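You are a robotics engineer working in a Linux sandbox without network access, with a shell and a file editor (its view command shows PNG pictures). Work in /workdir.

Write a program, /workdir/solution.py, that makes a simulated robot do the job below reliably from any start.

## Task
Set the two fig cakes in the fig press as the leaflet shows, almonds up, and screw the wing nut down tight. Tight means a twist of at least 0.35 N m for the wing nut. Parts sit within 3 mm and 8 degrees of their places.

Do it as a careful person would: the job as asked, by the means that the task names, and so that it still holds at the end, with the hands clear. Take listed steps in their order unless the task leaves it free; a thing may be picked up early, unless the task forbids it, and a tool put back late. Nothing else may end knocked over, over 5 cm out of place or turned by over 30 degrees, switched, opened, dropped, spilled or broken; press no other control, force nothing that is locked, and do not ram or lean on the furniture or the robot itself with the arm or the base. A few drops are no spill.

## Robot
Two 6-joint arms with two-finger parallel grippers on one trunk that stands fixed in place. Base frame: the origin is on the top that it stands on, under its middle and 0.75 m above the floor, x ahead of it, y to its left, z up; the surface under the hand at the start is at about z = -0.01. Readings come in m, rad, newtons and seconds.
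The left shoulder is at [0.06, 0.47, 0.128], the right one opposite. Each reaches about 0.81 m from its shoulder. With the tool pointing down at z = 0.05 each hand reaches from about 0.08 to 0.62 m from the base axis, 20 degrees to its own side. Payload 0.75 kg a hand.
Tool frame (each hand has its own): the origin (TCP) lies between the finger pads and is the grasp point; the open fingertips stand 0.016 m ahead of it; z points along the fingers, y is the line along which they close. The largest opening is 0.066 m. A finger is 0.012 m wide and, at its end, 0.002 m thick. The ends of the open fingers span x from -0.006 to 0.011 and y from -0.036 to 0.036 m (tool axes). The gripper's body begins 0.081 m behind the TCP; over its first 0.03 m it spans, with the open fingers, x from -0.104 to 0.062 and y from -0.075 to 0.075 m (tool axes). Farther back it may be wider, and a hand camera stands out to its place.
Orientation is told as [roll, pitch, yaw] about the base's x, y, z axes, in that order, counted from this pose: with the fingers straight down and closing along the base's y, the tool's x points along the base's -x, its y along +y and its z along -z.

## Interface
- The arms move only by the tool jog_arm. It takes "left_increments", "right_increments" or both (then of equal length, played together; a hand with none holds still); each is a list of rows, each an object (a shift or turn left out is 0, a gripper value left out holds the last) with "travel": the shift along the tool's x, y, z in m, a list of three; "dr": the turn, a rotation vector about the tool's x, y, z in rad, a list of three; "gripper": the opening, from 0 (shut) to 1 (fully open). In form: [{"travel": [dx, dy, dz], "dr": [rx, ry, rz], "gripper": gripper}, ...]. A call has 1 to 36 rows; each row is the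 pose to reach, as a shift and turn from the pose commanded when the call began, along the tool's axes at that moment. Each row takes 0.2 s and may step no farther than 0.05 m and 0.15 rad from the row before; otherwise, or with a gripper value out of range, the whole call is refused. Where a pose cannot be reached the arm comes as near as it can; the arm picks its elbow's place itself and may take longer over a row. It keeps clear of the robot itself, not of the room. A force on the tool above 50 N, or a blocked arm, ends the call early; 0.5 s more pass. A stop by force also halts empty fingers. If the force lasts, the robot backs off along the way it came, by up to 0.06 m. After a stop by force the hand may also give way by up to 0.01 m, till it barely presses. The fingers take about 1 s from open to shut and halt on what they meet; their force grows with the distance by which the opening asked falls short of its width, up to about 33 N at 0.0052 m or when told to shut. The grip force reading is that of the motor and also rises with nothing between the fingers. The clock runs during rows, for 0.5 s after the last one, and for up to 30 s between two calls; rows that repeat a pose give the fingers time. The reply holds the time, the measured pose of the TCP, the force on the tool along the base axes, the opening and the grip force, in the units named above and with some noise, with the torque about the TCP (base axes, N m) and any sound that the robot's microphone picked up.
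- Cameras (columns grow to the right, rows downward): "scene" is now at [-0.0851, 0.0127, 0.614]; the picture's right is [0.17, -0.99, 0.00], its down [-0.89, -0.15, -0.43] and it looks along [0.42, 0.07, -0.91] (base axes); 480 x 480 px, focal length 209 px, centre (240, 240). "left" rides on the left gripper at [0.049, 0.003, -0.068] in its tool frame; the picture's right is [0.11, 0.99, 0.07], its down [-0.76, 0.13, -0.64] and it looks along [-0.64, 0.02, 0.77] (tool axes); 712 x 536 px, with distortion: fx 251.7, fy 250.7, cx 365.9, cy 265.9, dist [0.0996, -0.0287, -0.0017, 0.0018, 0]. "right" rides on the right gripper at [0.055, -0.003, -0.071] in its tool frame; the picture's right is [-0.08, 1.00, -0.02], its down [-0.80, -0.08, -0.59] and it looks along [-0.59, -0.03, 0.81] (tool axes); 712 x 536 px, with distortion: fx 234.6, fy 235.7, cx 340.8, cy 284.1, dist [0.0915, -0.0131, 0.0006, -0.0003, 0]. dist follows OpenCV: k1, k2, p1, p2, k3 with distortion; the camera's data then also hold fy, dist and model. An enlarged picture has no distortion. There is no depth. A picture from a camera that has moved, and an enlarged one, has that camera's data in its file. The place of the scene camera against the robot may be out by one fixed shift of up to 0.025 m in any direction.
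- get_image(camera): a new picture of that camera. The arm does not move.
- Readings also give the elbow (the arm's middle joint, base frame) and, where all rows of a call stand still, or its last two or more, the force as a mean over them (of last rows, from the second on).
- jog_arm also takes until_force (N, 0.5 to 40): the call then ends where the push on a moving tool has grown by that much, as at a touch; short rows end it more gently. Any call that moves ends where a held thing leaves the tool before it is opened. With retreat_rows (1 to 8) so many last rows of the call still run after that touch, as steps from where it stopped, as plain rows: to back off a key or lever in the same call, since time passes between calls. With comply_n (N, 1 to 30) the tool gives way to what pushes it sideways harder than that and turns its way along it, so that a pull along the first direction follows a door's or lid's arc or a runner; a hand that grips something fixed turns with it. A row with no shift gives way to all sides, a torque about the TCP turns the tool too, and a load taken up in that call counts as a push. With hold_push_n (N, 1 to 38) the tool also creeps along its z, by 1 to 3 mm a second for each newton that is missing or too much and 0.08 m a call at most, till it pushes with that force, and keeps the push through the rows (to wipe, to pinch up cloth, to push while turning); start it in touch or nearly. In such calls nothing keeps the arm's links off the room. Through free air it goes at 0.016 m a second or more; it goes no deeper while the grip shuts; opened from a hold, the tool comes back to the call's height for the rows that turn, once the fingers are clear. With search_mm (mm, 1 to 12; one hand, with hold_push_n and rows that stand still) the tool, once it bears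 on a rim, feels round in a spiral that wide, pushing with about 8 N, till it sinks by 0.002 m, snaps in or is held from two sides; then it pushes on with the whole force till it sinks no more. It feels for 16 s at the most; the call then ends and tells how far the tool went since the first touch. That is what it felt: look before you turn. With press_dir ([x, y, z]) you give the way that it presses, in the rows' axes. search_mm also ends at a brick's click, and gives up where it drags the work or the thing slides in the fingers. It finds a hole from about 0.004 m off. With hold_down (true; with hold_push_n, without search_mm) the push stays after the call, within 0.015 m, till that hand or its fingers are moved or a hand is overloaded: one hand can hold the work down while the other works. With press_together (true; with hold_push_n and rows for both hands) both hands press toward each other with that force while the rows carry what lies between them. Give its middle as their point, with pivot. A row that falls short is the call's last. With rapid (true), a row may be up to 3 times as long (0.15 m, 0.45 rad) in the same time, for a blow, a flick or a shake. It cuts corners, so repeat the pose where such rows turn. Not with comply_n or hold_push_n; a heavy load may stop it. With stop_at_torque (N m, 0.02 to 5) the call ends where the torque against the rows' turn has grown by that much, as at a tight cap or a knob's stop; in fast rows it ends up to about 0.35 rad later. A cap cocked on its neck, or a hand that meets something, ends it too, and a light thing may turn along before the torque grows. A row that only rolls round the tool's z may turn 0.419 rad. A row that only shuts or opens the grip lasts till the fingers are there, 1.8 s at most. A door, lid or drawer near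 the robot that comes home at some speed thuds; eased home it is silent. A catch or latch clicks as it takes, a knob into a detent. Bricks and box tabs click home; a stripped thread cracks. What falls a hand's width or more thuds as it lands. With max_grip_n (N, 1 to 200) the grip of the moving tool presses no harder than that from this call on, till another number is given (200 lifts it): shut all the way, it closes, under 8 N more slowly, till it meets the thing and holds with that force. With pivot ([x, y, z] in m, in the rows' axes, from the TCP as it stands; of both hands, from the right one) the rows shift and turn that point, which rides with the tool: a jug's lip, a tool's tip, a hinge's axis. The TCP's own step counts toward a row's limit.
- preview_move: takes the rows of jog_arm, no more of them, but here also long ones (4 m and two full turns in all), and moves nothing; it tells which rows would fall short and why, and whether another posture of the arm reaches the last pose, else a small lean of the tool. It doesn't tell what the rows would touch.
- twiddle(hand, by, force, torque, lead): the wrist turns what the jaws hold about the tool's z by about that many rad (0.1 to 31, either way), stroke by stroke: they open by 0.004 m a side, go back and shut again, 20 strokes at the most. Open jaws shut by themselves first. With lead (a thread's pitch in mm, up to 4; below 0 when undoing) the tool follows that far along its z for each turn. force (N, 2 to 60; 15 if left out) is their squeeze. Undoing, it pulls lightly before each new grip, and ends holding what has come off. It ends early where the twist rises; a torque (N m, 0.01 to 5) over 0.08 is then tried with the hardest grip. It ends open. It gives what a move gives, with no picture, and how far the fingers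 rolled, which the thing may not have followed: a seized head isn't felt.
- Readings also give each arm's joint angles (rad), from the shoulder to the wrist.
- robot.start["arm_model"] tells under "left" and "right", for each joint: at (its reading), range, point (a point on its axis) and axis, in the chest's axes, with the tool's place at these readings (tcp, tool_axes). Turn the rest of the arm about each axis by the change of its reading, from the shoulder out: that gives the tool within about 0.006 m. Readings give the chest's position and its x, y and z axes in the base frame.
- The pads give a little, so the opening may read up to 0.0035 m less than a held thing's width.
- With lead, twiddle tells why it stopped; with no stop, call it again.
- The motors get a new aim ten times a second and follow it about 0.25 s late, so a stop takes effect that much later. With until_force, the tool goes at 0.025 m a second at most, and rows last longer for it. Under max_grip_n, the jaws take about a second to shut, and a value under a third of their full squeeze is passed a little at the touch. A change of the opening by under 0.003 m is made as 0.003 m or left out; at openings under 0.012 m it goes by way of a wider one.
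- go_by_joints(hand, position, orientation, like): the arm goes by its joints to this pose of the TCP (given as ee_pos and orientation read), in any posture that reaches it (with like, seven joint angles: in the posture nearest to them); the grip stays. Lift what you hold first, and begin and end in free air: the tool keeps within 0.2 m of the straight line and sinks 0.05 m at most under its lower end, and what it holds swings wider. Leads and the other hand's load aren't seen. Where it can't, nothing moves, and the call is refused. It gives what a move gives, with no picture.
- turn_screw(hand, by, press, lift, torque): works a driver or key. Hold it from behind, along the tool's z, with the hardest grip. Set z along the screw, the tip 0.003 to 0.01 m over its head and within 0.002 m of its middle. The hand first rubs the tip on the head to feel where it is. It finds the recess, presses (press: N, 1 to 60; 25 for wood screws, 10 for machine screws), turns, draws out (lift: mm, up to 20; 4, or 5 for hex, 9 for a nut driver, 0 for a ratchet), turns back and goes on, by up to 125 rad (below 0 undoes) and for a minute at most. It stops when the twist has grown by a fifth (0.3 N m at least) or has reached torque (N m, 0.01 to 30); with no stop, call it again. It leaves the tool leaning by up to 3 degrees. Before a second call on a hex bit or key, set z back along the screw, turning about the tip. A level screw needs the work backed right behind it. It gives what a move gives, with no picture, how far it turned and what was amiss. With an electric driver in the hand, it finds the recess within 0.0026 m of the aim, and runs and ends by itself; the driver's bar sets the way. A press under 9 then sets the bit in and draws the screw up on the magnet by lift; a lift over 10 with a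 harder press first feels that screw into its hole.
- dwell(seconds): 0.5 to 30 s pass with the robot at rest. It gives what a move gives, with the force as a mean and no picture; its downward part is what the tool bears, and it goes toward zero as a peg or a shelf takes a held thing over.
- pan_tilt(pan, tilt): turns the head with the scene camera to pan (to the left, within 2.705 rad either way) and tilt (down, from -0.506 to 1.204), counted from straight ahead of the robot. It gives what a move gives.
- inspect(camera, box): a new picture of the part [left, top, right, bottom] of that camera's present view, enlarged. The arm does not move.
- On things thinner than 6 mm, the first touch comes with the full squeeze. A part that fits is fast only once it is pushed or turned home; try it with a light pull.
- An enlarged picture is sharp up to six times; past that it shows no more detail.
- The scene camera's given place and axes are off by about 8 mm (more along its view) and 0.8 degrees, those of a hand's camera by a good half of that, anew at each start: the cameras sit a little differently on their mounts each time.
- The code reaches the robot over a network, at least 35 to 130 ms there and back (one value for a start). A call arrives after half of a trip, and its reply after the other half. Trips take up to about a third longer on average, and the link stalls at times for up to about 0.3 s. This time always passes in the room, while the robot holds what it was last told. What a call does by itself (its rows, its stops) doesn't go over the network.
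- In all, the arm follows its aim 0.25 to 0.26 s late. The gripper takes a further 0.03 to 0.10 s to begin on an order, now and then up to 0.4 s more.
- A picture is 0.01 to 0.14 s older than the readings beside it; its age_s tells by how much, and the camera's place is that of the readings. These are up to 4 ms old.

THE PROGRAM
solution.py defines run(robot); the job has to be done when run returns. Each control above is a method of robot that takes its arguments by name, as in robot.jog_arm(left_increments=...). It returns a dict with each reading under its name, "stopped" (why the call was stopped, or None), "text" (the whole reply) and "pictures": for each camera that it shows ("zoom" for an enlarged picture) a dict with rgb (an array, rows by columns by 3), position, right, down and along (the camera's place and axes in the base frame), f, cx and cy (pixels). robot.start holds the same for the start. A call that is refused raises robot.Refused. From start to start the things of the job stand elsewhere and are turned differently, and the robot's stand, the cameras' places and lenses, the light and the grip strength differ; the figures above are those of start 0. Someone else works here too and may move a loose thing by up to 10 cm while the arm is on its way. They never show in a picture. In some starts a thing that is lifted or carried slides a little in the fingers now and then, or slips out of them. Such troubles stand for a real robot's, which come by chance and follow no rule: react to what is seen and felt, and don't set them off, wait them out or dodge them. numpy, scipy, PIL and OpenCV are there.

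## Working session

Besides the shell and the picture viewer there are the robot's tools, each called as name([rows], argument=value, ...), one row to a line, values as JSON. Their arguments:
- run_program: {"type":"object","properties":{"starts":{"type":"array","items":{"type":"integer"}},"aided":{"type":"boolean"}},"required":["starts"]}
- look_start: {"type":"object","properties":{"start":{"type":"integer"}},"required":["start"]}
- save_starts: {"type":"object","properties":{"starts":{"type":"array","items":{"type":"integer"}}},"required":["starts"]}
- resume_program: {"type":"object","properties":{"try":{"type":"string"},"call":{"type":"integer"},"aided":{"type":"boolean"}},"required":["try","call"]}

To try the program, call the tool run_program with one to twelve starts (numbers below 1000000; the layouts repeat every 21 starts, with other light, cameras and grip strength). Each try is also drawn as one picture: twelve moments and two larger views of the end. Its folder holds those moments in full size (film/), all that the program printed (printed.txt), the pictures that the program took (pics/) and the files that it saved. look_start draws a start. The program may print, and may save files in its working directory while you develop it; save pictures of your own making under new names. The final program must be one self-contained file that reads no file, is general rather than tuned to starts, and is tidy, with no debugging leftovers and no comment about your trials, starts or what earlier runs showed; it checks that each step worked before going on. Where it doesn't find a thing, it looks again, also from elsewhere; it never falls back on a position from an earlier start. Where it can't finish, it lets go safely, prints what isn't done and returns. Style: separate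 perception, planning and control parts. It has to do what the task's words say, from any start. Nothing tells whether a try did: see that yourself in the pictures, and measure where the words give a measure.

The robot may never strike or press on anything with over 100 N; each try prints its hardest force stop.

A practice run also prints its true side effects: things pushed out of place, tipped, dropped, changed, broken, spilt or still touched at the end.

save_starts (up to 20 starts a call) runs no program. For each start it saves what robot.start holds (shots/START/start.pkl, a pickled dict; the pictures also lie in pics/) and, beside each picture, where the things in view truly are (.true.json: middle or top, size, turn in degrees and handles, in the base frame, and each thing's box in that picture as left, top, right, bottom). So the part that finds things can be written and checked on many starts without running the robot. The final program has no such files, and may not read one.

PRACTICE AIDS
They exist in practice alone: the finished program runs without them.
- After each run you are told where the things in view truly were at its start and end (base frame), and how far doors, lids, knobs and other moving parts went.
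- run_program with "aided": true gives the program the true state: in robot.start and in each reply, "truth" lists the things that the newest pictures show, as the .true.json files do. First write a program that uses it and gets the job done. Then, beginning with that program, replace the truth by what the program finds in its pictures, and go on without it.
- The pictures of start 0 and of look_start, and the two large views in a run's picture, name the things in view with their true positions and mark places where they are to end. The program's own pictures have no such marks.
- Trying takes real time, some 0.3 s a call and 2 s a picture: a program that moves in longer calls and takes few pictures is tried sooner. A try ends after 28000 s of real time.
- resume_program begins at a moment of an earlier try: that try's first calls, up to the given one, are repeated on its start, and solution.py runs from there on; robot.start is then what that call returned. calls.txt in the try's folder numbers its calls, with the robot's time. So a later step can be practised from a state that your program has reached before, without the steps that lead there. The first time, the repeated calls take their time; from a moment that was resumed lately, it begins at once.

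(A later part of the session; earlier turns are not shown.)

```bash
cd /workdir && cat src/40_plan.py
```

```text
# ======================================================================================
# Planning
# ======================================================================================

def skin(solids, spacing):
    """Points, in m, along the edges and just under the faces of solids drawn in mm."""
    points = []
    for solid in solids:
        lines = [np.linspace(low, high, int((high - low) / spacing) + 2)
                 for low, high in zip(solid.corners.min(axis=0), solid.corners.max(axis=0))]
        grid = np.stack(np.meshgrid(*lines), axis=-1).reshape(-1, 3)
        points += [grid[np.abs(solid.distance(grid)) < 0.15 * spacing], solid.corners]
    return MM * np.vstack(points)


BODY_POINTS = skin(HAND_BODY + [HAND_CAMERA], 9)


def hand_points(width):
    lines = [line for finger in hand_shape(width)[:4] for line in finger.lines]
    tips = np.vstack([finger.corners[:4] for finger in hand_shape(width + 3 * MM)[:2]])
    return np.vstack([MM * tips, MM * dotted(lines, 7)[0], BODY_POINTS])


class Relief:
    """A height map of the table, against which the hand and its load are kept clear.

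    Ground far from everything that was seen counts as taken up by unknown things. The map is kept
    widened by several margins; in the last, which is for travel, the robot's body is swollen too.
    """

    CELL, CORNER, SHAPE = 2 * MM, np.array([-0.3, -0.85]), (600, 850)
    MARGINS = np.array([2, 5, 9, 14, 22]) * MM
    UNKNOWN_HEIGHT, KNOWN_BORDER, BODY_SWELL, TRAVEL_GAP = 0.17, 0.12, 1.15, 18 * MM

    def __init__(self, world, without=None):
        self.table = world.table
        hull = self.cells(world.ground())[:, ::-1].astype(np.int32)
        away = cv2.distanceTransform(cv2.fillConvexPoly(np.ones(self.SHAPE, np.uint8), hull, 0),
                                     cv2.DIST_L2, 3) * self.CELL
        self.heights = (world.table + self.UNKNOWN_HEIGHT * (away > self.KNOWN_BORDER)).astype(np.float32)
        for thing in world.things:
            if thing is not without:
                self._draw(thing)
        if without is not None:
            foot = without.corners()[:, 2].min()
            self.heights[np.abs(self.heights - foot) < 5 * MM] = foot
        self.widened = [self._widen(margin) for margin in self.MARGINS]
        for part in ROBOT_BODY:
            self._draw(replace(part, scale=self.BODY_SWELL))
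        self.widened.append(self._widen(self.MARGINS[-1]))

    def _widen(self, margin):
        size = 2 * round(margin / self.CELL) + 1
        return cv2.dilate(self.heights, cv2.getStructuringElement(cv2.MORPH_ELLIPSE, (size, size)))

    def cells(self, points):
        return np.clip((points[..., :2] - self.CORNER) / self.CELL + 0.5,
                       0, np.array(self.SHAPE) - 1).astype(int)

    def _draw(self, thing):
        for solid in thing.solids:
            cells = self.cells(thing.outward(solid.corners))
            part = tuple(slice(low, high + 1) for low, high in zip(cells.min(axis=0), cells.max(axis=0)))
            places = self.CORNER + self.CELL * np.mgrid[part].reshape(2, -1).T
            below = np.insert(places, 2, -0.2, axis=1)
            enter, leave = solid.span(thing.inward(below), thing.inward(below + UP), 0.0)
            tops = np.where(leave > enter, leave - 0.2, -1).reshape(self.heights[part].shape)
            self.heights[part] = np.maximum(self.heights[part], tops)

    def under(self, points, level=0):
        """The greatest height within one of the margins of each point."""
        return self.widened[level].take(self.cells(points) @ (self.SHAPE[1], 1))

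    def lifts(self, tools, points, levels=range(len(MARGINS))):
        """How far each tool pose has to rise to keep each margin; fingertips may come close."""
        spots = carry(tools, points)
        cells = self.cells(spots) @ (self.SHAPE[1], 1)
        share = np.clip((FINGER_TIP[-1] * MM - points[:, 2]) / 0.08, 0.02, 1)
        return np.array([(self.widened[level].take(cells) + self.MARGINS[level] * share
                          - spots[..., 2]).max(axis=-1) for level in levels])

    def travel_lift(self, tools, points, level=-1):
        spots = carry(tools, points)
        return (self.under(spots, level) + self.TRAVEL_GAP - spots[..., 2]).max(axis=-1, initial=0)


@dataclass
class Hold:
    """Where the pads take a part (mm), along which of its axes they close, and on what width."""

    point: tuple
    axis: int
    width: float
    cost: float = 0.0


HOLDS = {
    "mould": [Hold((0, 0, 34), 0, 58.8), Hold((0, -27, 24), 2, 48, 6.0)],
    "cake": [Hold((0, 0, 21), 0, 50), Hold((0, 0, 14), 0, 50, 1.5), Hold((0, -8, 13), 2, CAKE_TOP, 6.0)],
    "follower": [Hold((0, 0, 35), 1, 39.8), Hold((0, 0, 28), 0, 30, 0.3)],
    "bar": [Hold((0, 0, 11), 1, 20), *[Hold((x, 0, 11), 1, 20, 1.5) for x in 18 * SIDES],
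            Hold((0, -4, 9), 2, 18, 2.0)],
    "spring": [Hold((0, 0, 22), 0, 17.4), Hold((0, 0, 15), 0, 17.4, 1.0), Hold((0, -3, 15), 2, 30, 6.0)],
    "washer": [Hold((0, 0, 2), 0, 26), Hold((0, 0, 6.9), 0, 26, 0.5), Hold((0, 0, 8), 0, 26, 1.2)],
    "nut": [Hold((-2.5, 0, 9.5), 1, 20), Hold((0, 0, 17), 0, 54, 9.0), Hold((0, 4, 17), 0, 54, 9.5),
            Hold((0, -3, 7.3), 2, 14.7, 6.0)],
}
PAD, TIPS = np.array([(2.5, 0, 10), (3.7, 0, 16)]) * MM
GRASP_LEANS = np.unique(np.outer(SIDES, (0, 10, 20, 30, 40, 50, 65, 80, 95, 110, 130, 145))) * DEG
ALIKE_UPSIDE_DOWN = ("mould", "bar", "spring", "washer")


@dataclass
class Grasp:
    frame: np.ndarray
    width: float
    cost: float = 0.0

    @property
    def opening(self):
        return min(self.width + 12 * MM, OPENING)


@dataclass
class Seat:
    """Where a part is to go: its pose, the height over it at which the part first meets what
    guides it, and the greatest height from which it may be let go."""

    frame: np.ndarray
    entry: float = 0.0
    drop: float = 0.0
    plumb: bool = False

    def holds(self, thing):
        """Whether a part sits in the seat, as nearly as pictures can tell."""
        error = inverse(self.frame) @ thing.frame
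        tilt = abs(wrap(tilt_of(error), np.pi * (1 if thing.kind in ALIKE_UPSIDE_DOWN else 2)))
        spin = abs(wrap(yaw_of(error), np.pi)) * (thing.kind in ("follower", "bar"))
        away = np.linalg.norm(thing.middle() - thing.at(self.frame).middle())
        return away < 4.5 * MM and tilt < 7 * DEG and spin < 6 * DEG


@dataclass
class Move:
    cost: float
    hand: str = None
    grasp: Grasp = None
    seat: Seat = None


def grasps_of(thing):
    size, closing = thing.scale * MM, (about(2, np.pi / 2), np.eye(3), about(0, np.pi / 2))
    holds = [hold for hold in HOLDS[thing.kind] if hold.axis < 2 or on_its_side(thing.frame)]
    return [Grasp(pose(np.multiply(hold.point, size), closing[hold.axis] @ about(1, lean) @ TOOL_DOWN) @ pose(-PAD),
                  hold.width * size, hold.cost)
            for hold in holds for lean in GRASP_LEANS if hold.axis < 2 or abs(lean) < 35 * DEG]


def twins(kind):
    """The motions, in a part's own frame, after which it fills the same space."""
    step = 180 if PERIODS[kind] == np.pi else 15
    turns = pose(rotation=about(2, np.arange(0, 360, step) * DEG))
    if kind not in ALIKE_UPSIDE_DOWN:
        return turns
    flip = pose((0, 0, SHAPES[kind][0].corners[:, 2].max() * MM), about(0, np.pi))
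    return np.concatenate([turns, turns @ flip])


def righted(thing):
    """A part that is left on the table as it comes to rest: if it leans but little, on its foot."""
    axis = thing.frame[:3, 2] * np.sign(thing.frame[2, 2])
    pivot = min(thing.corners(), key=lambda corner: corner[2])
    lean = np.arccos(min(axis[2], 1))
    tip = unit(np.cross(axis, UP)) * lean * (lean < (48 if thing.kind == "bar" else 32) * DEG)
    return thing.at(pose(pivot, turn(tip)) @ pose(-pivot) @ thing.frame)


def tipped(kind):
    """The ways in which a part may be left leaning, so that it drops onto its foot."""
    if kind == "bar":
        return [about(0, 44 * DEG)]
    return [about(axis, 20 * DEG) for axis in range(1 + (PERIODS[kind] == np.pi))]


def way_out(tools):
    """The shift that draws the lower finger from under a part that is let go with the hand far aslant."""
    return -18 * MM * unit(tools[..., :3, 2] * LEVEL) * (np.abs(tools[..., 2, 1:2]) > 0.6)


def reach_cost(kin, tools):
    """Grows as the arm is stretched out or nears a limit; infinite where it does not reach."""
    q = kin.solve(tools)
    spare = kin.spare(q)
    cost = 4 * np.maximum(1.1 - q[..., 2], 0) ** 2 + 8 * np.maximum(0.35 - spare, 0) ** 2
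    return np.where((spare > 0.08) & (q[..., 2] > 0.3) & (q[..., 4] > 0.3), cost, np.inf)


def body_cost(kin, tools, points):
    """Grows as the robot, by its own readings, takes the hand to come too near its body."""
    cost = np.zeros(len(tools))
    for part in ROBOT_BODY:
        if np.linalg.norm(tools[:, :3, 3] - part.position, axis=1).min() < 0.24:
            spots = carry(kin.flawless.tool(np.nan_to_num(kin.solve(tools))), points)
            cost += (np.maximum(16 * MM - part.distance(spots).min(axis=1), 0) / (3 * MM)) ** 2
    return cost


class Planner:
    """Chooses the hand, the grasp and, where one move will not do, a place to set a part down."""

    TIGHTNESS_COSTS = np.array([5.0, 2.2, 1.0, 0.35, 0.0])
    HOVER, DRAG, RELAY_COST, FAIR_COST = 0.035, 0.025, 2.0, 14.0

    def __init__(self, world, arms, thing):
        self.world, self.arms, self.thing = world, arms, thing
        self.relief = Relief(world, without=thing)
        self.twins = twins(thing.kind)
        self.twins[:, :3, 3] *= thing.scale

    def rate(self, seat, grasp):
        """For a part at a seat: the tool's poses, and each hand's costs for them."""
        tools = seat.frame @ self.twins @ grasp.frame
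        lean = np.arccos(np.clip(-tools[:, 2, 2], -1, 1))
        cost = np.where(lean < (8 if seat.plumb else 62) * DEG, (lean / (32 * DEG)) ** 2, np.inf)
        for failed in self.world.failed_grips:
            cost += 3 * (np.linalg.norm((tools - failed)[:, :3] * (0.03, 0.03, 0.03, 1), axis=(1, 2)) < 0.016)
        costs = np.array([cost + np.maximum(reach_cost(kin, tools),
                                            reach_cost(kin, raised(tools, seat.entry + self.HOVER)))
                          + 0.02 * np.abs(np.nan_to_num(kin.solve(tools)[:, 5]))
                          for kin in map(self.arms.get, HANDS)])
        some = np.isfinite(costs).any(axis=0)
        if some.any():
            points = hand_points(grasp.opening)
            lifts, out = np.maximum(self.relief.lifts(tools[some], points), 0), way_out(tools[some])
            if out.any():
                lifts = np.maximum(lifts, self.relief.lifts(shifted(tools[some], out), points))
            options = np.where(lifts <= seat.drop, self.TIGHTNESS_COSTS[:, None] + 20 * lifts, np.inf)
            costs[:, some] += options.min(axis=0) + [body_cost(self.arms[hand], tools[some], points[::5])
                                                     for hand in HANDS]
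            tools[some] = raised(tools[some], np.choose(options.argmin(axis=0), lifts))
        return tools, costs

    def best_tool(self, hand, seat, grasp):
        """The best pose of a hand to leave the part at a seat."""
        tools, costs = self.rate(seat, grasp)
        costs = costs[HANDS.index(hand)]
        if np.isinf(costs.min()):
            raise Trouble(f"the {self.thing.kind} cannot be set down as it is held")
        return tools[costs.argmin()]

    def _table(self, seat, grasps):
        """Costs by grasp, hand and twin."""
        return np.array([self.rate(seat, grasp)[1] + grasp.cost / 2 for grasp in grasps])

    def _best(self, grasps, taking, putting, seat):
        costs = taking.min(axis=2) + putting.min(axis=2)
        index, hand = np.unravel_index(costs.argmin(), costs.shape)
        twin = self.twins[taking[index, hand].argmin()]
        return Move(costs.min(), HANDS[hand], replace(grasps[index], frame=twin @ grasps[index].frame), seat)

    def _free_places(self, rotation, near, count):
        """Free places on the bare table, by how near they are to the farthest of some points."""
        model = self.world.resting(self.thing.kind, rotation)
        round_ = PERIODS[model.kind] != np.pi and abs(rotation[2, 2]) > 0.99
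        yaws = np.arange(0, 1 if round_ else 180 if rotation[2, 2] > 0.99 else 360, 20) * DEG
        spots = np.mgrid[0.06:0.5:0.012, -0.3:0.3:0.012, 0:1].reshape(3, -1).T
        frames = (pose(spots[:, None], about(2, yaws)) @ model.frame).reshape(-1, 4, 4)
        outline = carry(frames, skin(model.solids, 12)[::2] * model.scale)
        crowded = [self.relief.under(outline, level).max(axis=1) > self.world.table + 5.5 * MM
                   for level in (2, 4)]
        far = np.linalg.norm(frames[:, None, :2, 3] - np.array(near)[:, :2], axis=-1).max(axis=1)
        far = np.where(crowded[0], np.inf, far + 0.03 * crowded[1])
        for _ in range(count):
            best = frames[far.argmin()]
            if np.isfinite(far.min()):
                yield Seat(best, drop=7 * MM if model.kind == "washer" else 1 * MM)
            far[np.linalg.norm((frames - best)[:, :3] * (0.03, 0.03, 0.03, 1), axis=(1, 2)) < 0.025] = np.inf

    def place_near(self, hand, tool, grasp):
        """A free place at which a hand can leave the part as it holds it."""
        options = [(self.rate(place, grasp)[1][HANDS.index(hand)].min() + 3 * number, place)
                   for number, rotation in enumerate(rests(self.thing.kind)[:2])
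                   for near in ([tool[:3, 3]], [tool[:3, 3], self.arms[hand].shoulder])
                   for place in self._free_places(rotation, near, 25)]
        cost, place = min(options, key=lambda option: option[0], default=(np.inf, None))
        if np.isinf(cost):
            raise Trouble(f"there is no free place for the {self.thing.kind}")
        return place

    def open_ground(self, hand):
        """An upright pose of a hand, just over the table, as far from everything as can be."""
        room = cv2.distanceTransform((self.relief.heights < self.world.table + MM).astype(np.uint8), cv2.DIST_L2, 3)
        spots = np.mgrid[0.1:0.45:0.01, -0.45:0.45:0.01, 0:1].reshape(3, -1).T
        tools = pose(spots + (self.world.table + 22 * MM) * UP, TOOL_DOWN)
        costs = reach_cost(self.arms[hand], tools) - room[tuple(self.relief.cells(spots).T)]
        return tools[costs.argmin()]

    def _relay_stages(self):
        """Sets of places at which to leave the part on its way, each a step farther from the seat:
        upright, leaning so that it drops onto its foot, and on its side."""
        kind, tilt = self.thing.kind, min(map(tilt_of, self.thing.frame @ self.twins))
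        stages = [[np.eye(3)], tipped(kind), list(filter(on_its_side, rests(kind)))]
        spots = [([kin.shoulder for kin in self.arms.values()], 24), ([self.thing.position], 12)]
        for rotations in stages[:3 if tilt > 0.5 else 1]:
            yield [place for rotation in rotations for near, count in spots
                   for place in self._free_places(rotation, near, count)]

    def _taking(self, grasps, hands):
        costs = self._table(Seat(self.thing.frame), grasps)
        costs[:, [hand not in hands for hand in HANDS]] = np.inf
        return costs

    def _drag(self, hands):
        """A move that slides the part, under the shut fingertips, toward where there is more room."""
        thing, heights = self.thing, self.thing.corners()[:, 2]
        if thing.kind == "cake" or heights.min() > self.world.table + 14 * MM:
            return Move(np.inf)
        top = inverse(thing.frame) @ pose(thing.middle() * LEVEL + (heights.max() + 2 * MM) * UP)
        grasps = [Grasp(top @ pose(rotation=about(2, yaw * DEG) @ about(1, lean * DEG) @ TOOL_DOWN) @ pose(-TIPS), 0)
                  for yaw in range(0, 360, 15) for lean in range(-30, 31, 15)]
        body = carry(thing.frame, skin(thing.solids, 6) * thing.scale)
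        way = min(about(2, np.arange(0, 360, 20) * DEG) @ (self.DRAG, 0, 0), key=lambda shift: sum(
            np.mean(self.relief.under(body + share * shift, level) > heights.min() + 2 * MM)
            for share, level in ((0.2, 0), (0.5, 2), (1, 3), (1, 4))))
        seat = Seat(shifted(thing.frame, way))
        return self._best(grasps, self._taking(grasps, hands)[..., :1], self._table(seat, grasps)[..., :1], seat)

    def next_move(self, seat, hands=HANDS):
        """The best move of the part to its seat, or else toward it, by one of some hands."""
        grasps = grasps_of(self.thing)
        taking = self._taking(grasps, hands)
        finishing = self._table(seat, grasps)
        best = self._best(grasps, taking, finishing, seat)
        for places in self._relay_stages() if best.cost > taking.min() + finishing.min() + self.RELAY_COST else ():
            for place in places:
                retaking = self._table(Seat(righted(self.thing.at(place.frame)).frame), grasps)
                onward = self._best(grasps, retaking, finishing, None).cost
                putting = self._table(place, grasps) + self.RELAY_COST + onward
                best = min(best, self._best(grasps, taking, putting, place), key=lambda move: move.cost)
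                finishing = np.minimum(finishing, putting)
            if best.cost < self.FAIR_COST:
                break
        best = self._drag(hands) if np.isinf(best.cost) else best
        if np.isinf(best.cost):
            raise Trouble(f"there is no way to move the {self.thing.kind}")
        return best


def routes(kin, start, target, relief, points, level):
    """The ways, each with its length, by which an arm reaches a pose while it keeps one of the map's margins."""
    shares = np.linspace(0, 1, 41)
    direct = kin.tool(start + shares[:, None] * (kin.solve(target) - start))
    outward = unit((direct[:, :3, 3] - kin.shoulder) * LEVEL)
    for bulge in (0, -0.04, -0.09, -0.15, -0.22, 0.05, 0.1) if not np.isnan(direct).any() else ():
        tools = shifted(direct, bulge * np.sin(np.pi * shares)[:, None] * outward)
        needed = relief.travel_lift(tools, points, level)
        along = np.cumsum(np.linalg.norm(np.diff(tools[:, :3, 3], axis=0, prepend=tools[:1, :3, 3]), axis=1)
                          + 1 * MM)
        lifts = np.max(needed - 1.2 * np.maximum(np.abs(along - along[:, None]) - 0.01, 0), axis=1)
        tools = np.concatenate([raised(tools[0], np.linspace(0, lifts[0], 5)), raised(tools, lifts),
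                                raised(target, np.linspace(lifts[-1], needed[-1], 5))])
        path = kin.solve(tools)
        if kin.spare(path).min() > min(0.02, kin.spare(start) - 0.005) and path[:, 2].min() > 0.2:
            yield np.linalg.norm(np.diff(tools[:, :3, 3], axis=0) * (1, 1, 2), axis=1).sum(), path[1:]


def route(kin, start, target, relief, points):
    """Joint angles along which the hand and its load pass clear of everything to a pose,
    or to the lowest clear place over it; by a narrow margin only where they have to."""
    for level in (-1, 3, 2, 1):
        ways = list(routes(kin, start, target, relief, points, level))
        if ways:
            return min(ways, key=lambda way: way[0])[1]
    raise Trouble("there is no clear way for the arm")


def viewpoints(kin, tool, camera, thing, riders, others, relief, points):
    """Two clear poses near a tool pose from which its camera sees a thing well, at an angle.

    The camera is given in the tool's frame, as are the riders: the hand and its load.
    """
    tools = shifted(tool, np.mgrid[-0.075:0.08:0.025, -0.075:0.08:0.025, 0:1].reshape(3, -1).T)
    tools = raised(tools, relief.travel_lift(tools, points))
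    tools = tools[np.isfinite(reach_cost(kin, tools))]
    if len(tools) < 2:
        raise Trouble(f"there is no place from which to look at the {thing.kind}")
    eyes, scores = (tools @ camera.frame)[:, :3, 3], []
    for option, eye in zip(tools, eyes):
        outline = thing.outline(eye, thing.radius() / MM / 6)[0]
        local = carry(inverse(option), outline)
        pixels, seen = camera.project(local)
        seen &= np.all((pixels > 25) & (pixels < camera.size - 25), axis=1)
        for rider in riders:
            seen &= ~rider.hides(local, camera.eye, 4.0)
        for other in others:
            seen &= ~other.hides(outline, eye)
        detour = np.linalg.norm((option - tool)[:2, 3])
        scores.append(seen.mean() ** 2 / (np.linalg.norm(eye - thing.middle()) + 0.5 * detour))
    sights = unit(eyes - thing.middle())
    angles = np.minimum(np.linalg.norm(sights - sights[:, None], axis=-1), 0.45)
    pair = np.unravel_index(np.argmax(np.outer(scores, scores) * angles), angles.shape)
    return sorted(tools[list(pair)], key=lambda option: -np.linalg.norm((option - tool)[:3, 3]))
```

```bash
cd /workdir && cat src/60_skills.py src/70_press.py
```

```text
# ======================================================================================
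# Control: looking at, taking and leaving parts
# ======================================================================================

GRIP_FORCES = {"mould": 25, "cake": 4.5, "follower": 25, "bar": 200, "spring": 20, "washer": 20, "nut": 25}


class Worker:
    """Both arms, the cameras and what is known of the table."""

    def __init__(self, robot):
        self.arms = {hand: Arm(robot, hand) for hand in HANDS}
        self.cameras = Cameras(robot)
        self.world = None

    def planner(self, thing):
        return Planner(self.world, {hand: arm.kin for hand, arm in self.arms.items()}, thing)

    def park(self, arm):
        if arm.parked:
            return
        home = pose(arm.kin.shoulder * LEVEL + (0.18, 0, 0.33), TOOL_DOWN)
        if self.world:
            self.travel(arm, home)
        else:
            out = (arm.tool[:3, 3] - arm.kin.shoulder) * LEVEL
            back = min(0.3 - np.linalg.norm(out), 0) * unit(out)
            arm.slide(raised(shifted(arm.tool, back), 0.33 - arm.tool[2, 3]), pace=0.03)
        arm.jump(home)
        arm.parked = True

    def take_turn(self, hand):
        """Gets the other arm out of the way."""
        for arm in self.arms.values():
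            if arm.hand != hand:
                self.park(arm)
        return self.arms[hand]

    def watch_press(self):
        """Makes sure that nobody has moved the press, whose stud stands high in the hands' way."""
        view = self.cameras.scene_around(self.world.base.position)
        if self.world.press_has_moved(TopView([view], self.world.table)):
            raise Trouble("the press has been moved")

    def travel(self, arm, tool, relief=None):
        if self.world.press and np.linalg.norm((tool - arm.goal)[:2, 3]) > 0.1:
            self.watch_press()
        arm.wrist_trim[:], arm.height_trim = 0, max(arm.height_trim, 0)
        arm.follow(route(arm.kin, arm.wanted, tool, relief or Relief(self.world), arm.points()))

    def calibrate(self):
        self.cameras.scene()
        tiles = self.cameras.scene_tiles(World.AREA)
        calibration = Calibration({hand: arm.told for hand, arm in self.arms.items()}, tiles)
        for hand, arm in self.arms.items():
            arm.open_to(OPENING)
            shots = []
            for posture in CALIBRATION_POSTURES:
                arm.swing(lookout(arm.kin, *posture))
                arm.rest()
                shots.append((arm.angles, self.cameras.picture(hand)))
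            self.park(arm)
            if calibration.add(hand, shots) < 5:
                raise Trouble(f"the {hand} hand's camera could not be calibrated")
        calibration.polish()
        self.cameras.calibration = calibration
        for hand, arm in self.arms.items():
            arm.kin = calibration.true_arm(hand)

    def neighbours(self, thing):
        return [other for other in self.world.things if other is not thing and other.kind in (*HOLDS, "base")
                and np.linalg.norm(other.middle() - thing.middle()) < 0.2]

    @staticmethod
    def with_riders(arm, views):
        for view in views:
            view.riders = [rider.at(arm.tool @ rider.frame) for rider in arm.riders()]
        return views

    def glance(self, arm, thing, border=12 * MM):
        """A picture of a thing from where the hand is."""
        return self.with_riders(arm, [self.cameras.close_up(arm, thing.corners(), border)])[0]

    def look(self, arm, thing, tool, border=12 * MM):
        """Pictures of a thing from places near a tool pose."""
        relief, views = Relief(self.world), []
        for place in viewpoints(arm.kin, tool, self.cameras.on_hand(arm.hand), thing, arm.riders(),
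                                self.neighbours(thing), relief, arm.points()):
            self.travel(arm, place, relief)
            views.append(self.glance(arm, thing, border))
        return views

    def refit(self, thing, views, doubt, known=None, may_lean=False):
        """The thing as pictures show it; a much wider doubt is tried too, and kept if it fits better.

        Where the thing is only a guess at a known one, that one is given too.
        """
        others = self.neighbours(known or thing)
        found = fit(thing, views, doubt, others)
        if found.quality < 0.6:
            wide = np.vstack([2.5 * doubt, freedom(tilt=7 * DEG * may_lean)])
            strayed = fit(thing, views, wide, others)
            if strayed.quality > found.quality + 0.06:
                found = fit(strayed, views, wide / 3, others)
        latest = found if len(views) == 1 else fit(found, views[-1:], freedom(level=0.3 * MM), others, points=150)
        if found.quality < 0.33 or latest.quality < 0.25:
            raise Trouble(f"the {thing.kind} is not where it was expected")
        return found

    def recognise(self, thing, views, doubt, known=None):
        """Refits a part that may lean or, if it is a cake, lie the other way up."""
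        found = self.refit(thing, views, doubt, known, may_lean=True)
        if thing.kind == "cake":
            found = self.refit(with_almonds(found, views), views, doubt / 2, known or thing)
        return found

    def recognise_lying(self, thing, views, doubt):
        """Refits a part on its side, which from afar may have seemed to head elsewhere."""
        wide = np.vstack([1.5 * doubt, freedom(tilt=4 * DEG, yaw=6 * DEG)])
        found = self.recognise(best_fit(headings(thing), views, wide, self.neighbours(thing)), views, wide / 5, thing)
        if not (shows_coils(found, views) if thing.kind == "spring" else found.quality > 0.38):
            raise Trouble(f"the {thing.kind} does not lie as it seemed to")
        return found

    def locate(self, thing, views):
        """Finds a loose part exactly, in the pictures of the hand that is to take it.

        From afar, a spring on its side may also have seemed to stand.
        """
        doubt = np.vstack([freedom(level=2 * MM, height=1 * MM, yaw=3 * DEG),
                           along_sight(thing, self.cameras.calibration.scene_camera, 4 * MM)])
        thing.solids, lying = SHAPES[thing.kind], on_its_side(thing.frame) and thing.kind != "bar"
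        try:
            found = (self.recognise_lying if lying else self.recognise)(thing, views, doubt)
        except Trouble:
            if lying or thing.kind != "spring":
                raise
            found = self.recognise_lying(thing, views, doubt)
        if thing.kind == "bar":
            found = self.recognise(with_hole(found, views), views, freedom(0.4 * MM, 1 * MM, 2 * DEG, 0.5 * DEG), thing)
        if self.world.buried(found):
            raise Trouble(f"what seemed to be the {thing.kind} is not")
        thing.frame = found.frame

    def see_load(self, arm):
        """Finds how the load sits in the fingers now."""
        view = self.cameras.close_up(arm, carry(arm.tool, arm.load.corners()), 10 * MM)
        whole = (CAKE_TOP if abs(arm.load.frame[1, 2]) > 0.7 else CAKE_WIDTH) * arm.load.scale
        squash = (arm.width / MM + 0.6) / whole if arm.load.kind == "cake" else 1.0
        view.frame = stretched(self.cameras.calibration.mount(arm.hand), np.array([1, min(squash, 1), 1]))
        view.riders = [Thing("hand", hand_shape(arm.width / min(squash, 1)), pose())]
        doubt = np.diag([1 * MM, 0.3 * MM, 0.6 * MM, 0.5 * DEG, 2 * DEG, 0.7 * DEG, 0])[:6]
        found = fit(arm.load, [view], doubt)
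        slipped = fit(arm.load, [view], doubt * [[4], [1], [8], [2], [6], [2]])
        if slipped.quality > found.quality + 0.04:
            found = fit(slipped, [view], doubt)
        if found.quality < 0.42:
            swivels = pose(PAD, about(1, np.arange(-75, 76, 15) * DEG)) @ pose(-PAD) @ arm.load.frame
            swivelled = fit(best_fit(map(arm.load.at, swivels), [view], 4 * doubt), [view], doubt)
            found = swivelled if swivelled.quality > found.quality + 0.08 else found
        if found.quality < 0.3:
            raise Trouble(f"the {found.kind} is not seen in the {arm.hand} hand")
        arm.load = found

    def take(self, arm, thing, grasp):
        tool = thing.frame @ grasp.frame
        over = thing.corners()[:, 2].max() - carry(tool, hand_points(grasp.opening))[:, 2].min()
        self.travel(arm, raised(tool, over + 15 * MM))
        thing.frame = self.refit(thing, [self.glance(arm, thing)], freedom(level=0.7 * MM)).frame
        tool = thing.frame @ grasp.frame
        arm.open_to(grasp.opening)
        try:
            arm.approach(tool, free=over + 3 * MM)
            arm.grip(GRIP_FORCES[thing.kind])
            if not 0.9 * grasp.width - 3.5 * MM < arm.width < grasp.width + 3 * MM:
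                arm.open_to(grasp.opening)
                raise Trouble(f"the fingers did not close on the {thing.kind}")
        except Trouble:
            self.world.failed_grips.append(tool)
            raise
        arm.hold(thing.at(shifted(inverse(arm.tool) @ thing.frame, (0, -(inverse(arm.tool) @ tool)[1, 3], 0))))
        self.world.pick_up(thing)
        self.lift(arm, Seat(thing.frame))

    def lift(self, arm, origin):
        """Lifts the load a little, and puts it back if it has begun to slide out; a cake is held only gently."""
        kind, gripped = arm.load.kind, arm.load.middle()
        arm.rise(20 * MM)
        self.see_load(arm)
        if (arm.load.middle() - gripped)[2] > (4.5 if kind == "cake" else 10) * MM:
            arm.press_down(raised(arm.goal, -self.fall(arm, arm.goal, origin)))
            self.let_go(arm)
            raise Trouble(f"the {kind} slid in the fingers")

    def drag(self, arm, thing, move):
        """Slides a part that has no room for the fingers away from what it lies against."""
        tool = thing.frame @ move.grasp.frame
        self.travel(arm, raised(tool, 30 * MM))
        arm.open_to(0)
        arm.approach(raised(tool, 3 * MM), free=20 * MM, within=1.5 * MM)
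        arm.press_down(raised(tool, -20 * MM), gentle=20 * MM)
        arm.slide(shifted(arm.goal, move.seat.frame[:3, 3] - thing.position), pace=3 * MM)
        thing.frame = move.seat.frame
        arm.rise(25 * MM)
        self.park(arm)

    def back_out(self, arm):
        """Rises until the hand and its load are clear of everything, or as far as the arm easily can."""
        arm.rest()
        lifts = np.linspace(0, Relief(self.world).travel_lift(arm.goal, arm.points()), 11)
        lift = lifts[np.isfinite(reach_cost(arm.kin, raised(arm.goal, lifts)))].max(initial=0)
        if lift > 1 * MM:
            arm.rise(lift)

    def tool_for(self, arm, seat):
        """The tool's pose that leaves the load at a seat, or as near over it as the hand can come."""
        roomy = replace(seat, drop=seat.drop + 2 * MM)
        return self.planner(arm.load.at(seat.frame)).best_tool(arm.hand, roomy, arm.grasp())

    @staticmethod
    def fall(arm, tool, seat):
        return arm.load.at(tool @ arm.load.frame).middle()[2] - arm.load.at(seat.frame).middle()[2]

    def let_go(self, arm):
        """Opens the fingers, and tells where the load then is.

        Fingers that are far aslant open only so much that the load cannot fall back, and roll it onward.
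        """
        thing, sweep = arm.load.at(arm.tool @ arm.load.frame), way_out(arm.goal)
        if arm.miss()[2] < -1.5 * MM:
            arm.height_trim -= arm.miss()[2] + 0.5 * MM
            arm.slide(arm.goal)
        arm.open_to(min(arm.width + (4 if sweep.any() else 13) * MM, OPENING))
        self.world.loose.append(thing)
        if sweep.any():
            arm.slide(shifted(arm.goal, sweep), pace=2 * MM)
        arm.rise(25 * MM)
        return thing

    def set_down(self, arm, seat):
        """Leaves the load on the table."""
        self.travel(arm, raised(self.tool_for(arm, seat), 20 * MM))
        self.see_load(arm)
        tool = self.tool_for(arm, seat)
        self.travel(arm, raised(tool, 20 * MM))
        arm.approach(raised(tool, 5 * MM), free=3 * MM, within=2 * MM)
        fall, frame = self.fall(arm, tool, seat), tool @ arm.load.frame
        beyond = 3.5 * MM if way_out(tool).any() else 1.5 * MM * (fall < 0.5 * MM)
        arm.press_down(raised(tool, -beyond), gentle=10 * MM)
        thing = self.let_go(arm)
        thing.frame = righted(thing.at(raised(frame, -fall))).frame

    def put_away(self, arm):
        """Leaves the load on the table; by feel alone if it cannot be placed by sight."""
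        try:
            self.set_down(arm, self.planner(arm.load).place_near(arm.hand, arm.tool, arm.grasp()))
        except Trouble:
            self.back_out(arm)
        if arm.load:
            tool = self.planner(arm.load).open_ground(arm.hand)
            self.travel(arm, raised(tool, 0.1))
            arm.press_down(tool)
            arm.give_way()
            arm.open_to(OPENING)
            arm.rise(0.07)


# ======================================================================================
# Control: putting parts into the press
# ======================================================================================

class Fitter(Worker):
    """Guides a held part into its seat, and sees whether it sits there."""

    # An error of the pictures comes again at the next try, so after each miss the aim is shifted (tool axes).
    NUDGES = 0.8 * MM * np.array([(0, 0, 0), (1, 0, 0), (-1, 0, 0), (0, -1, 0), (0, 1, 0)])

    def __init__(self, robot):
        super().__init__(robot)
        self.misses = 0

    def aim_at_seat(self, arm, place):
        """Looks at what will guide the load, and tells the seat as this arm's camera sees it."""
        world = self.world
        seat = place.seat(world.base)
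        tool = raised(self.tool_for(arm, seat), 20 * MM)
        if place.kind == "mould":
            views = self.look(arm, replace(world.base, solids=boss(place.x)), tool, 45 * MM)
            world.move_press(self.refit(world.base, views, freedom(1.5 * MM, 1 * MM, yaw=0.5 * DEG)))
            return place.seat(world.base)
        if place.x:
            guide = min((thing for thing in world.press if thing.kind == "mould"),
                        key=lambda thing: np.linalg.norm(thing.position - seat.frame[:3, 3]))
            meant = guide.at(replace(PLACES[0], x=place.x).seat(world.base).frame)
        else:
            guide = meant = replace(world.base, kind="stud", solids=STUD_TIP)
        found = self.refit(guide, self.look(arm, guide, tool), freedom(1.5 * MM, 1 * MM))
        return replace(seat, frame=shifted(seat.frame, found.middle() - meant.middle()))

    def present(self, arm, place):
        """Brings the load just over what guides it; tells its seat, and the tool's pose to let go at."""
        seat = self.aim_at_seat(arm, place)
        for last in (False, True):
            tool = self.tool_for(arm, seat)
            tool = shifted(tool, LEVEL * (tool[:3, :3] @ self.NUDGES[self.misses % len(self.NUDGES)]))
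            entry = raised(tool, seat.entry - self.fall(arm, tool, seat))
            self.travel(arm, raised(entry, 20 * MM))
            if not last:
                self.see_load(arm)
        arm.approach(raised(entry, 1.5 * MM), free=7 * MM, within=0.4 * MM)
        return seat, tool

    def insert(self, arm, place):
        for _ in range(3):
            seat, tool = self.present(arm, place)
            beyond = 1.5 * MM * (self.fall(arm, tool, seat) < 0.5 * MM)
            if arm.press_down(raised(tool, -beyond), gentle=8 * MM) < 5.5 * MM:
                self.misses = 0
                thing = self.let_go(arm)
                thing.frame = shifted(thing.frame, thing.at(seat.frame).middle() - thing.middle())
                self.travel(arm, arm.goal)
                return self.check(arm, thing, seat, arm.goal)
            self.misses += 1
            self.back_out(arm)
        raise Trouble(f"the {place.kind} did not go in")

    def check(self, arm, thing, seat, tool, least_quality=0.0):
        """Looks, from near a tool pose, whether a loose part sits in its seat or has stuck over it."""
        arm.open_to(OPENING)
        views = self.look(arm, thing, tool, 20 * MM)
        try:
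            found = self.recognise(thing, views, freedom(1 * MM, 1.5 * MM, 1.5 * DEG, 3 * DEG))
        except Trouble:
            doubt = freedom(1.5 * MM, 3 * MM, 8 * DEG, 10 * DEG)
            turns = pose(rotation=about(2, np.arange(0, PERIODS[thing.kind] or 0.1, 30 * DEG)))
            guesses = [thing.at(raised(thing.frame @ spin, height)) for spin in turns
                       for height in np.arange(0, seat.entry + 5 * MM, 7 * MM)]
            found = self.recognise(best_fit(guesses, views, doubt, self.neighbours(thing)), views, doubt / 2, thing)
        if found.quality < least_quality:
            raise Trouble(f"the {thing.kind} is not seen in its place")
        thing.frame = found.frame
        if not seat.holds(thing):
            raise Trouble(f"the {thing.kind} does not sit in its place")
        self.world.loose.remove(thing)
        self.world.press.append(thing)


class Screwer(Fitter):
    """Runs the wing nut down and tightens it."""

    # Readings of the twist, in N m. They take in the wrist's own friction, and the stack under
    # the nut settles, so they lie well over the twist that counts as tight.
    SEATED, ENOUGH, HELD, AIM = 0.15, 0.55, 0.78, 0.95
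    PUSH = 26

    @staticmethod
    def nut_tool(arm, nut):
        """The upright pose around the nut's hub from which the wrist has room to turn it."""
        hub = pose(nut.outward((0, 0, 9.5)) + PAD[2] * UP, about(2, yaw_of(nut.frame)) @ TOOL_DOWN)
        roll = arm.kin.solve(hub)[5]
        return hub @ pose(rotation=about(2, wrap(roll + 1.15, np.pi) - 1.15 - roll))

    def see_nut(self, nut, views, doubt):
        """The nut as pictures show it, also where it has not turned along with the fingers."""
        doubt, others = np.vstack([doubt, freedom(yaw=8 * DEG)]), self.neighbours(nut)
        turned = best_fit(map(nut.at, nut.frame @ pose(rotation=about(2, np.arange(0, 180, 15) * DEG))),
                          views, doubt, others)
        expected = best_fit([nut], views, doubt, others)
        return self.refit(turned if turned.quality > expected.quality + 0.03 else expected, views, doubt / 2, nut)

    def find_nut(self, arm, nut):
        """Looks at the nut from above; where it has shifted, so has the whole press."""
        views = self.look(arm, nut, raised(self.nut_tool(arm, nut), 45 * MM), 20 * MM)
        found = self.see_nut(nut, views, freedom(3 * MM, 1.5 * MM))
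        base = self.world.base
        self.world.move_press(base.at(shifted(base.frame, (found.position - nut.position) * LEVEL)))
        nut.frame = found.frame

    def nut_is_down(self):
        washer, nut = self.world.press[-2:]
        return (nut.position - washer.middle())[2] < 6.5 * MM

    def screw(self, arm, nut):
        """Turns the nut until it holds the twist, and once more if it is not then seen down on the washer."""
        arm.open_to(OPENING)
        self.find_nut(arm, nut)
        times_held = 0
        for _ in range(5):
            self.travel(arm, raised(self.nut_tool(arm, nut), 40 * MM))
            arm.approach(self.nut_tool(arm, nut), free=27 * MM)
            try:
                self.run_down(arm, nut)
                times_held += self.tighten(arm)
            finally:
                arm.give_way()
                arm.push_down(0)
                arm.open_to(OPENING)
            arm.rise(35 * MM)
            self.find_nut(arm, nut)
            if times_held >= (1 if self.nut_is_down() else 2):
                return
        raise Trouble("the nut does not get tight")

    def run_down(self, arm, nut):
        """Turns the nut, in half turns, until it bears; its wings pass between the open fingers."""
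        for _ in range(20):
            arm.grip(GRIP_FORCES["nut"])
            if not 12 * MM < arm.width < 24 * MM:
                raise Trouble("the fingers did not close on the nut")
            start = arm.angles[5]
            arm.push_down(self.PUSH / 2)
            bears = arm.twist(1.4 - start, PITCH / 2, stop_at_torque=self.SEATED)
            turned = arm.angles[5] - start
            nut.frame = nut.frame @ pose(-turned / (2 * np.pi) * PITCH * UP, about(2, -turned))
            if bears:
                return
            arm.push_down(0)
            arm.open_to(OPENING)
            if arm.twist(arm.kin.solve(self.nut_tool(arm, nut))[5] - arm.wanted[5], stop_at_torque=0.1):
                raise Trouble("the open fingers met the nut")
            found = self.see_nut(nut, [self.glance(arm, nut)], freedom(1 * MM, 0.7 * MM))
            nut.frame = shifted(found.frame, -np.clip(found.position - nut.position, -1 * MM, 1 * MM))
            arm.settle(self.nut_tool(arm, nut))
        raise Trouble("the nut does not come to bear")

    def press_yaw(self, arm):
        """How far the press is seen to be turned from where it is known to stand."""
        bar = next(thing for thing in self.world.press if thing.kind == "bar")
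        found = fit(bar, [self.glance(arm, bar)], freedom(level=2 * MM, yaw=4 * DEG), self.neighbours(bar))
        return wrap(yaw_of(found.frame) - yaw_of(bar.frame))

    def tighten(self, arm):
        """Turns on in small steps, pushing down so that the press stays put; tells whether the twist held."""
        arm.grip(200)
        arm.push_down(self.PUSH)
        yaw, strained, twists = self.press_yaw(arm), 0.0, []
        while arm.wanted[5] < 2.9:
            if arm.reading("wrist_torque")[2] > self.AIM:
                arm.rest(1.5)
                if arm.reading("wrist_torque")[2] > self.HELD:
                    return True
            twists.append(arm.reading("wrist_torque")[2])
            if strained > 7 * DEG:
                strained = 0.0
                if abs(self.press_yaw(arm) - yaw) > 4 * DEG:
                    return np.median(twists[-3:]) > self.ENOUGH
            before = arm.angles[5]
            if arm.twist(np.clip((self.AIM - twists[-1]) * 6, 1, 4) * DEG):
                break
            strained += (arm.angles[5] - before) * (twists[-1] > 0.3)
        return False
```

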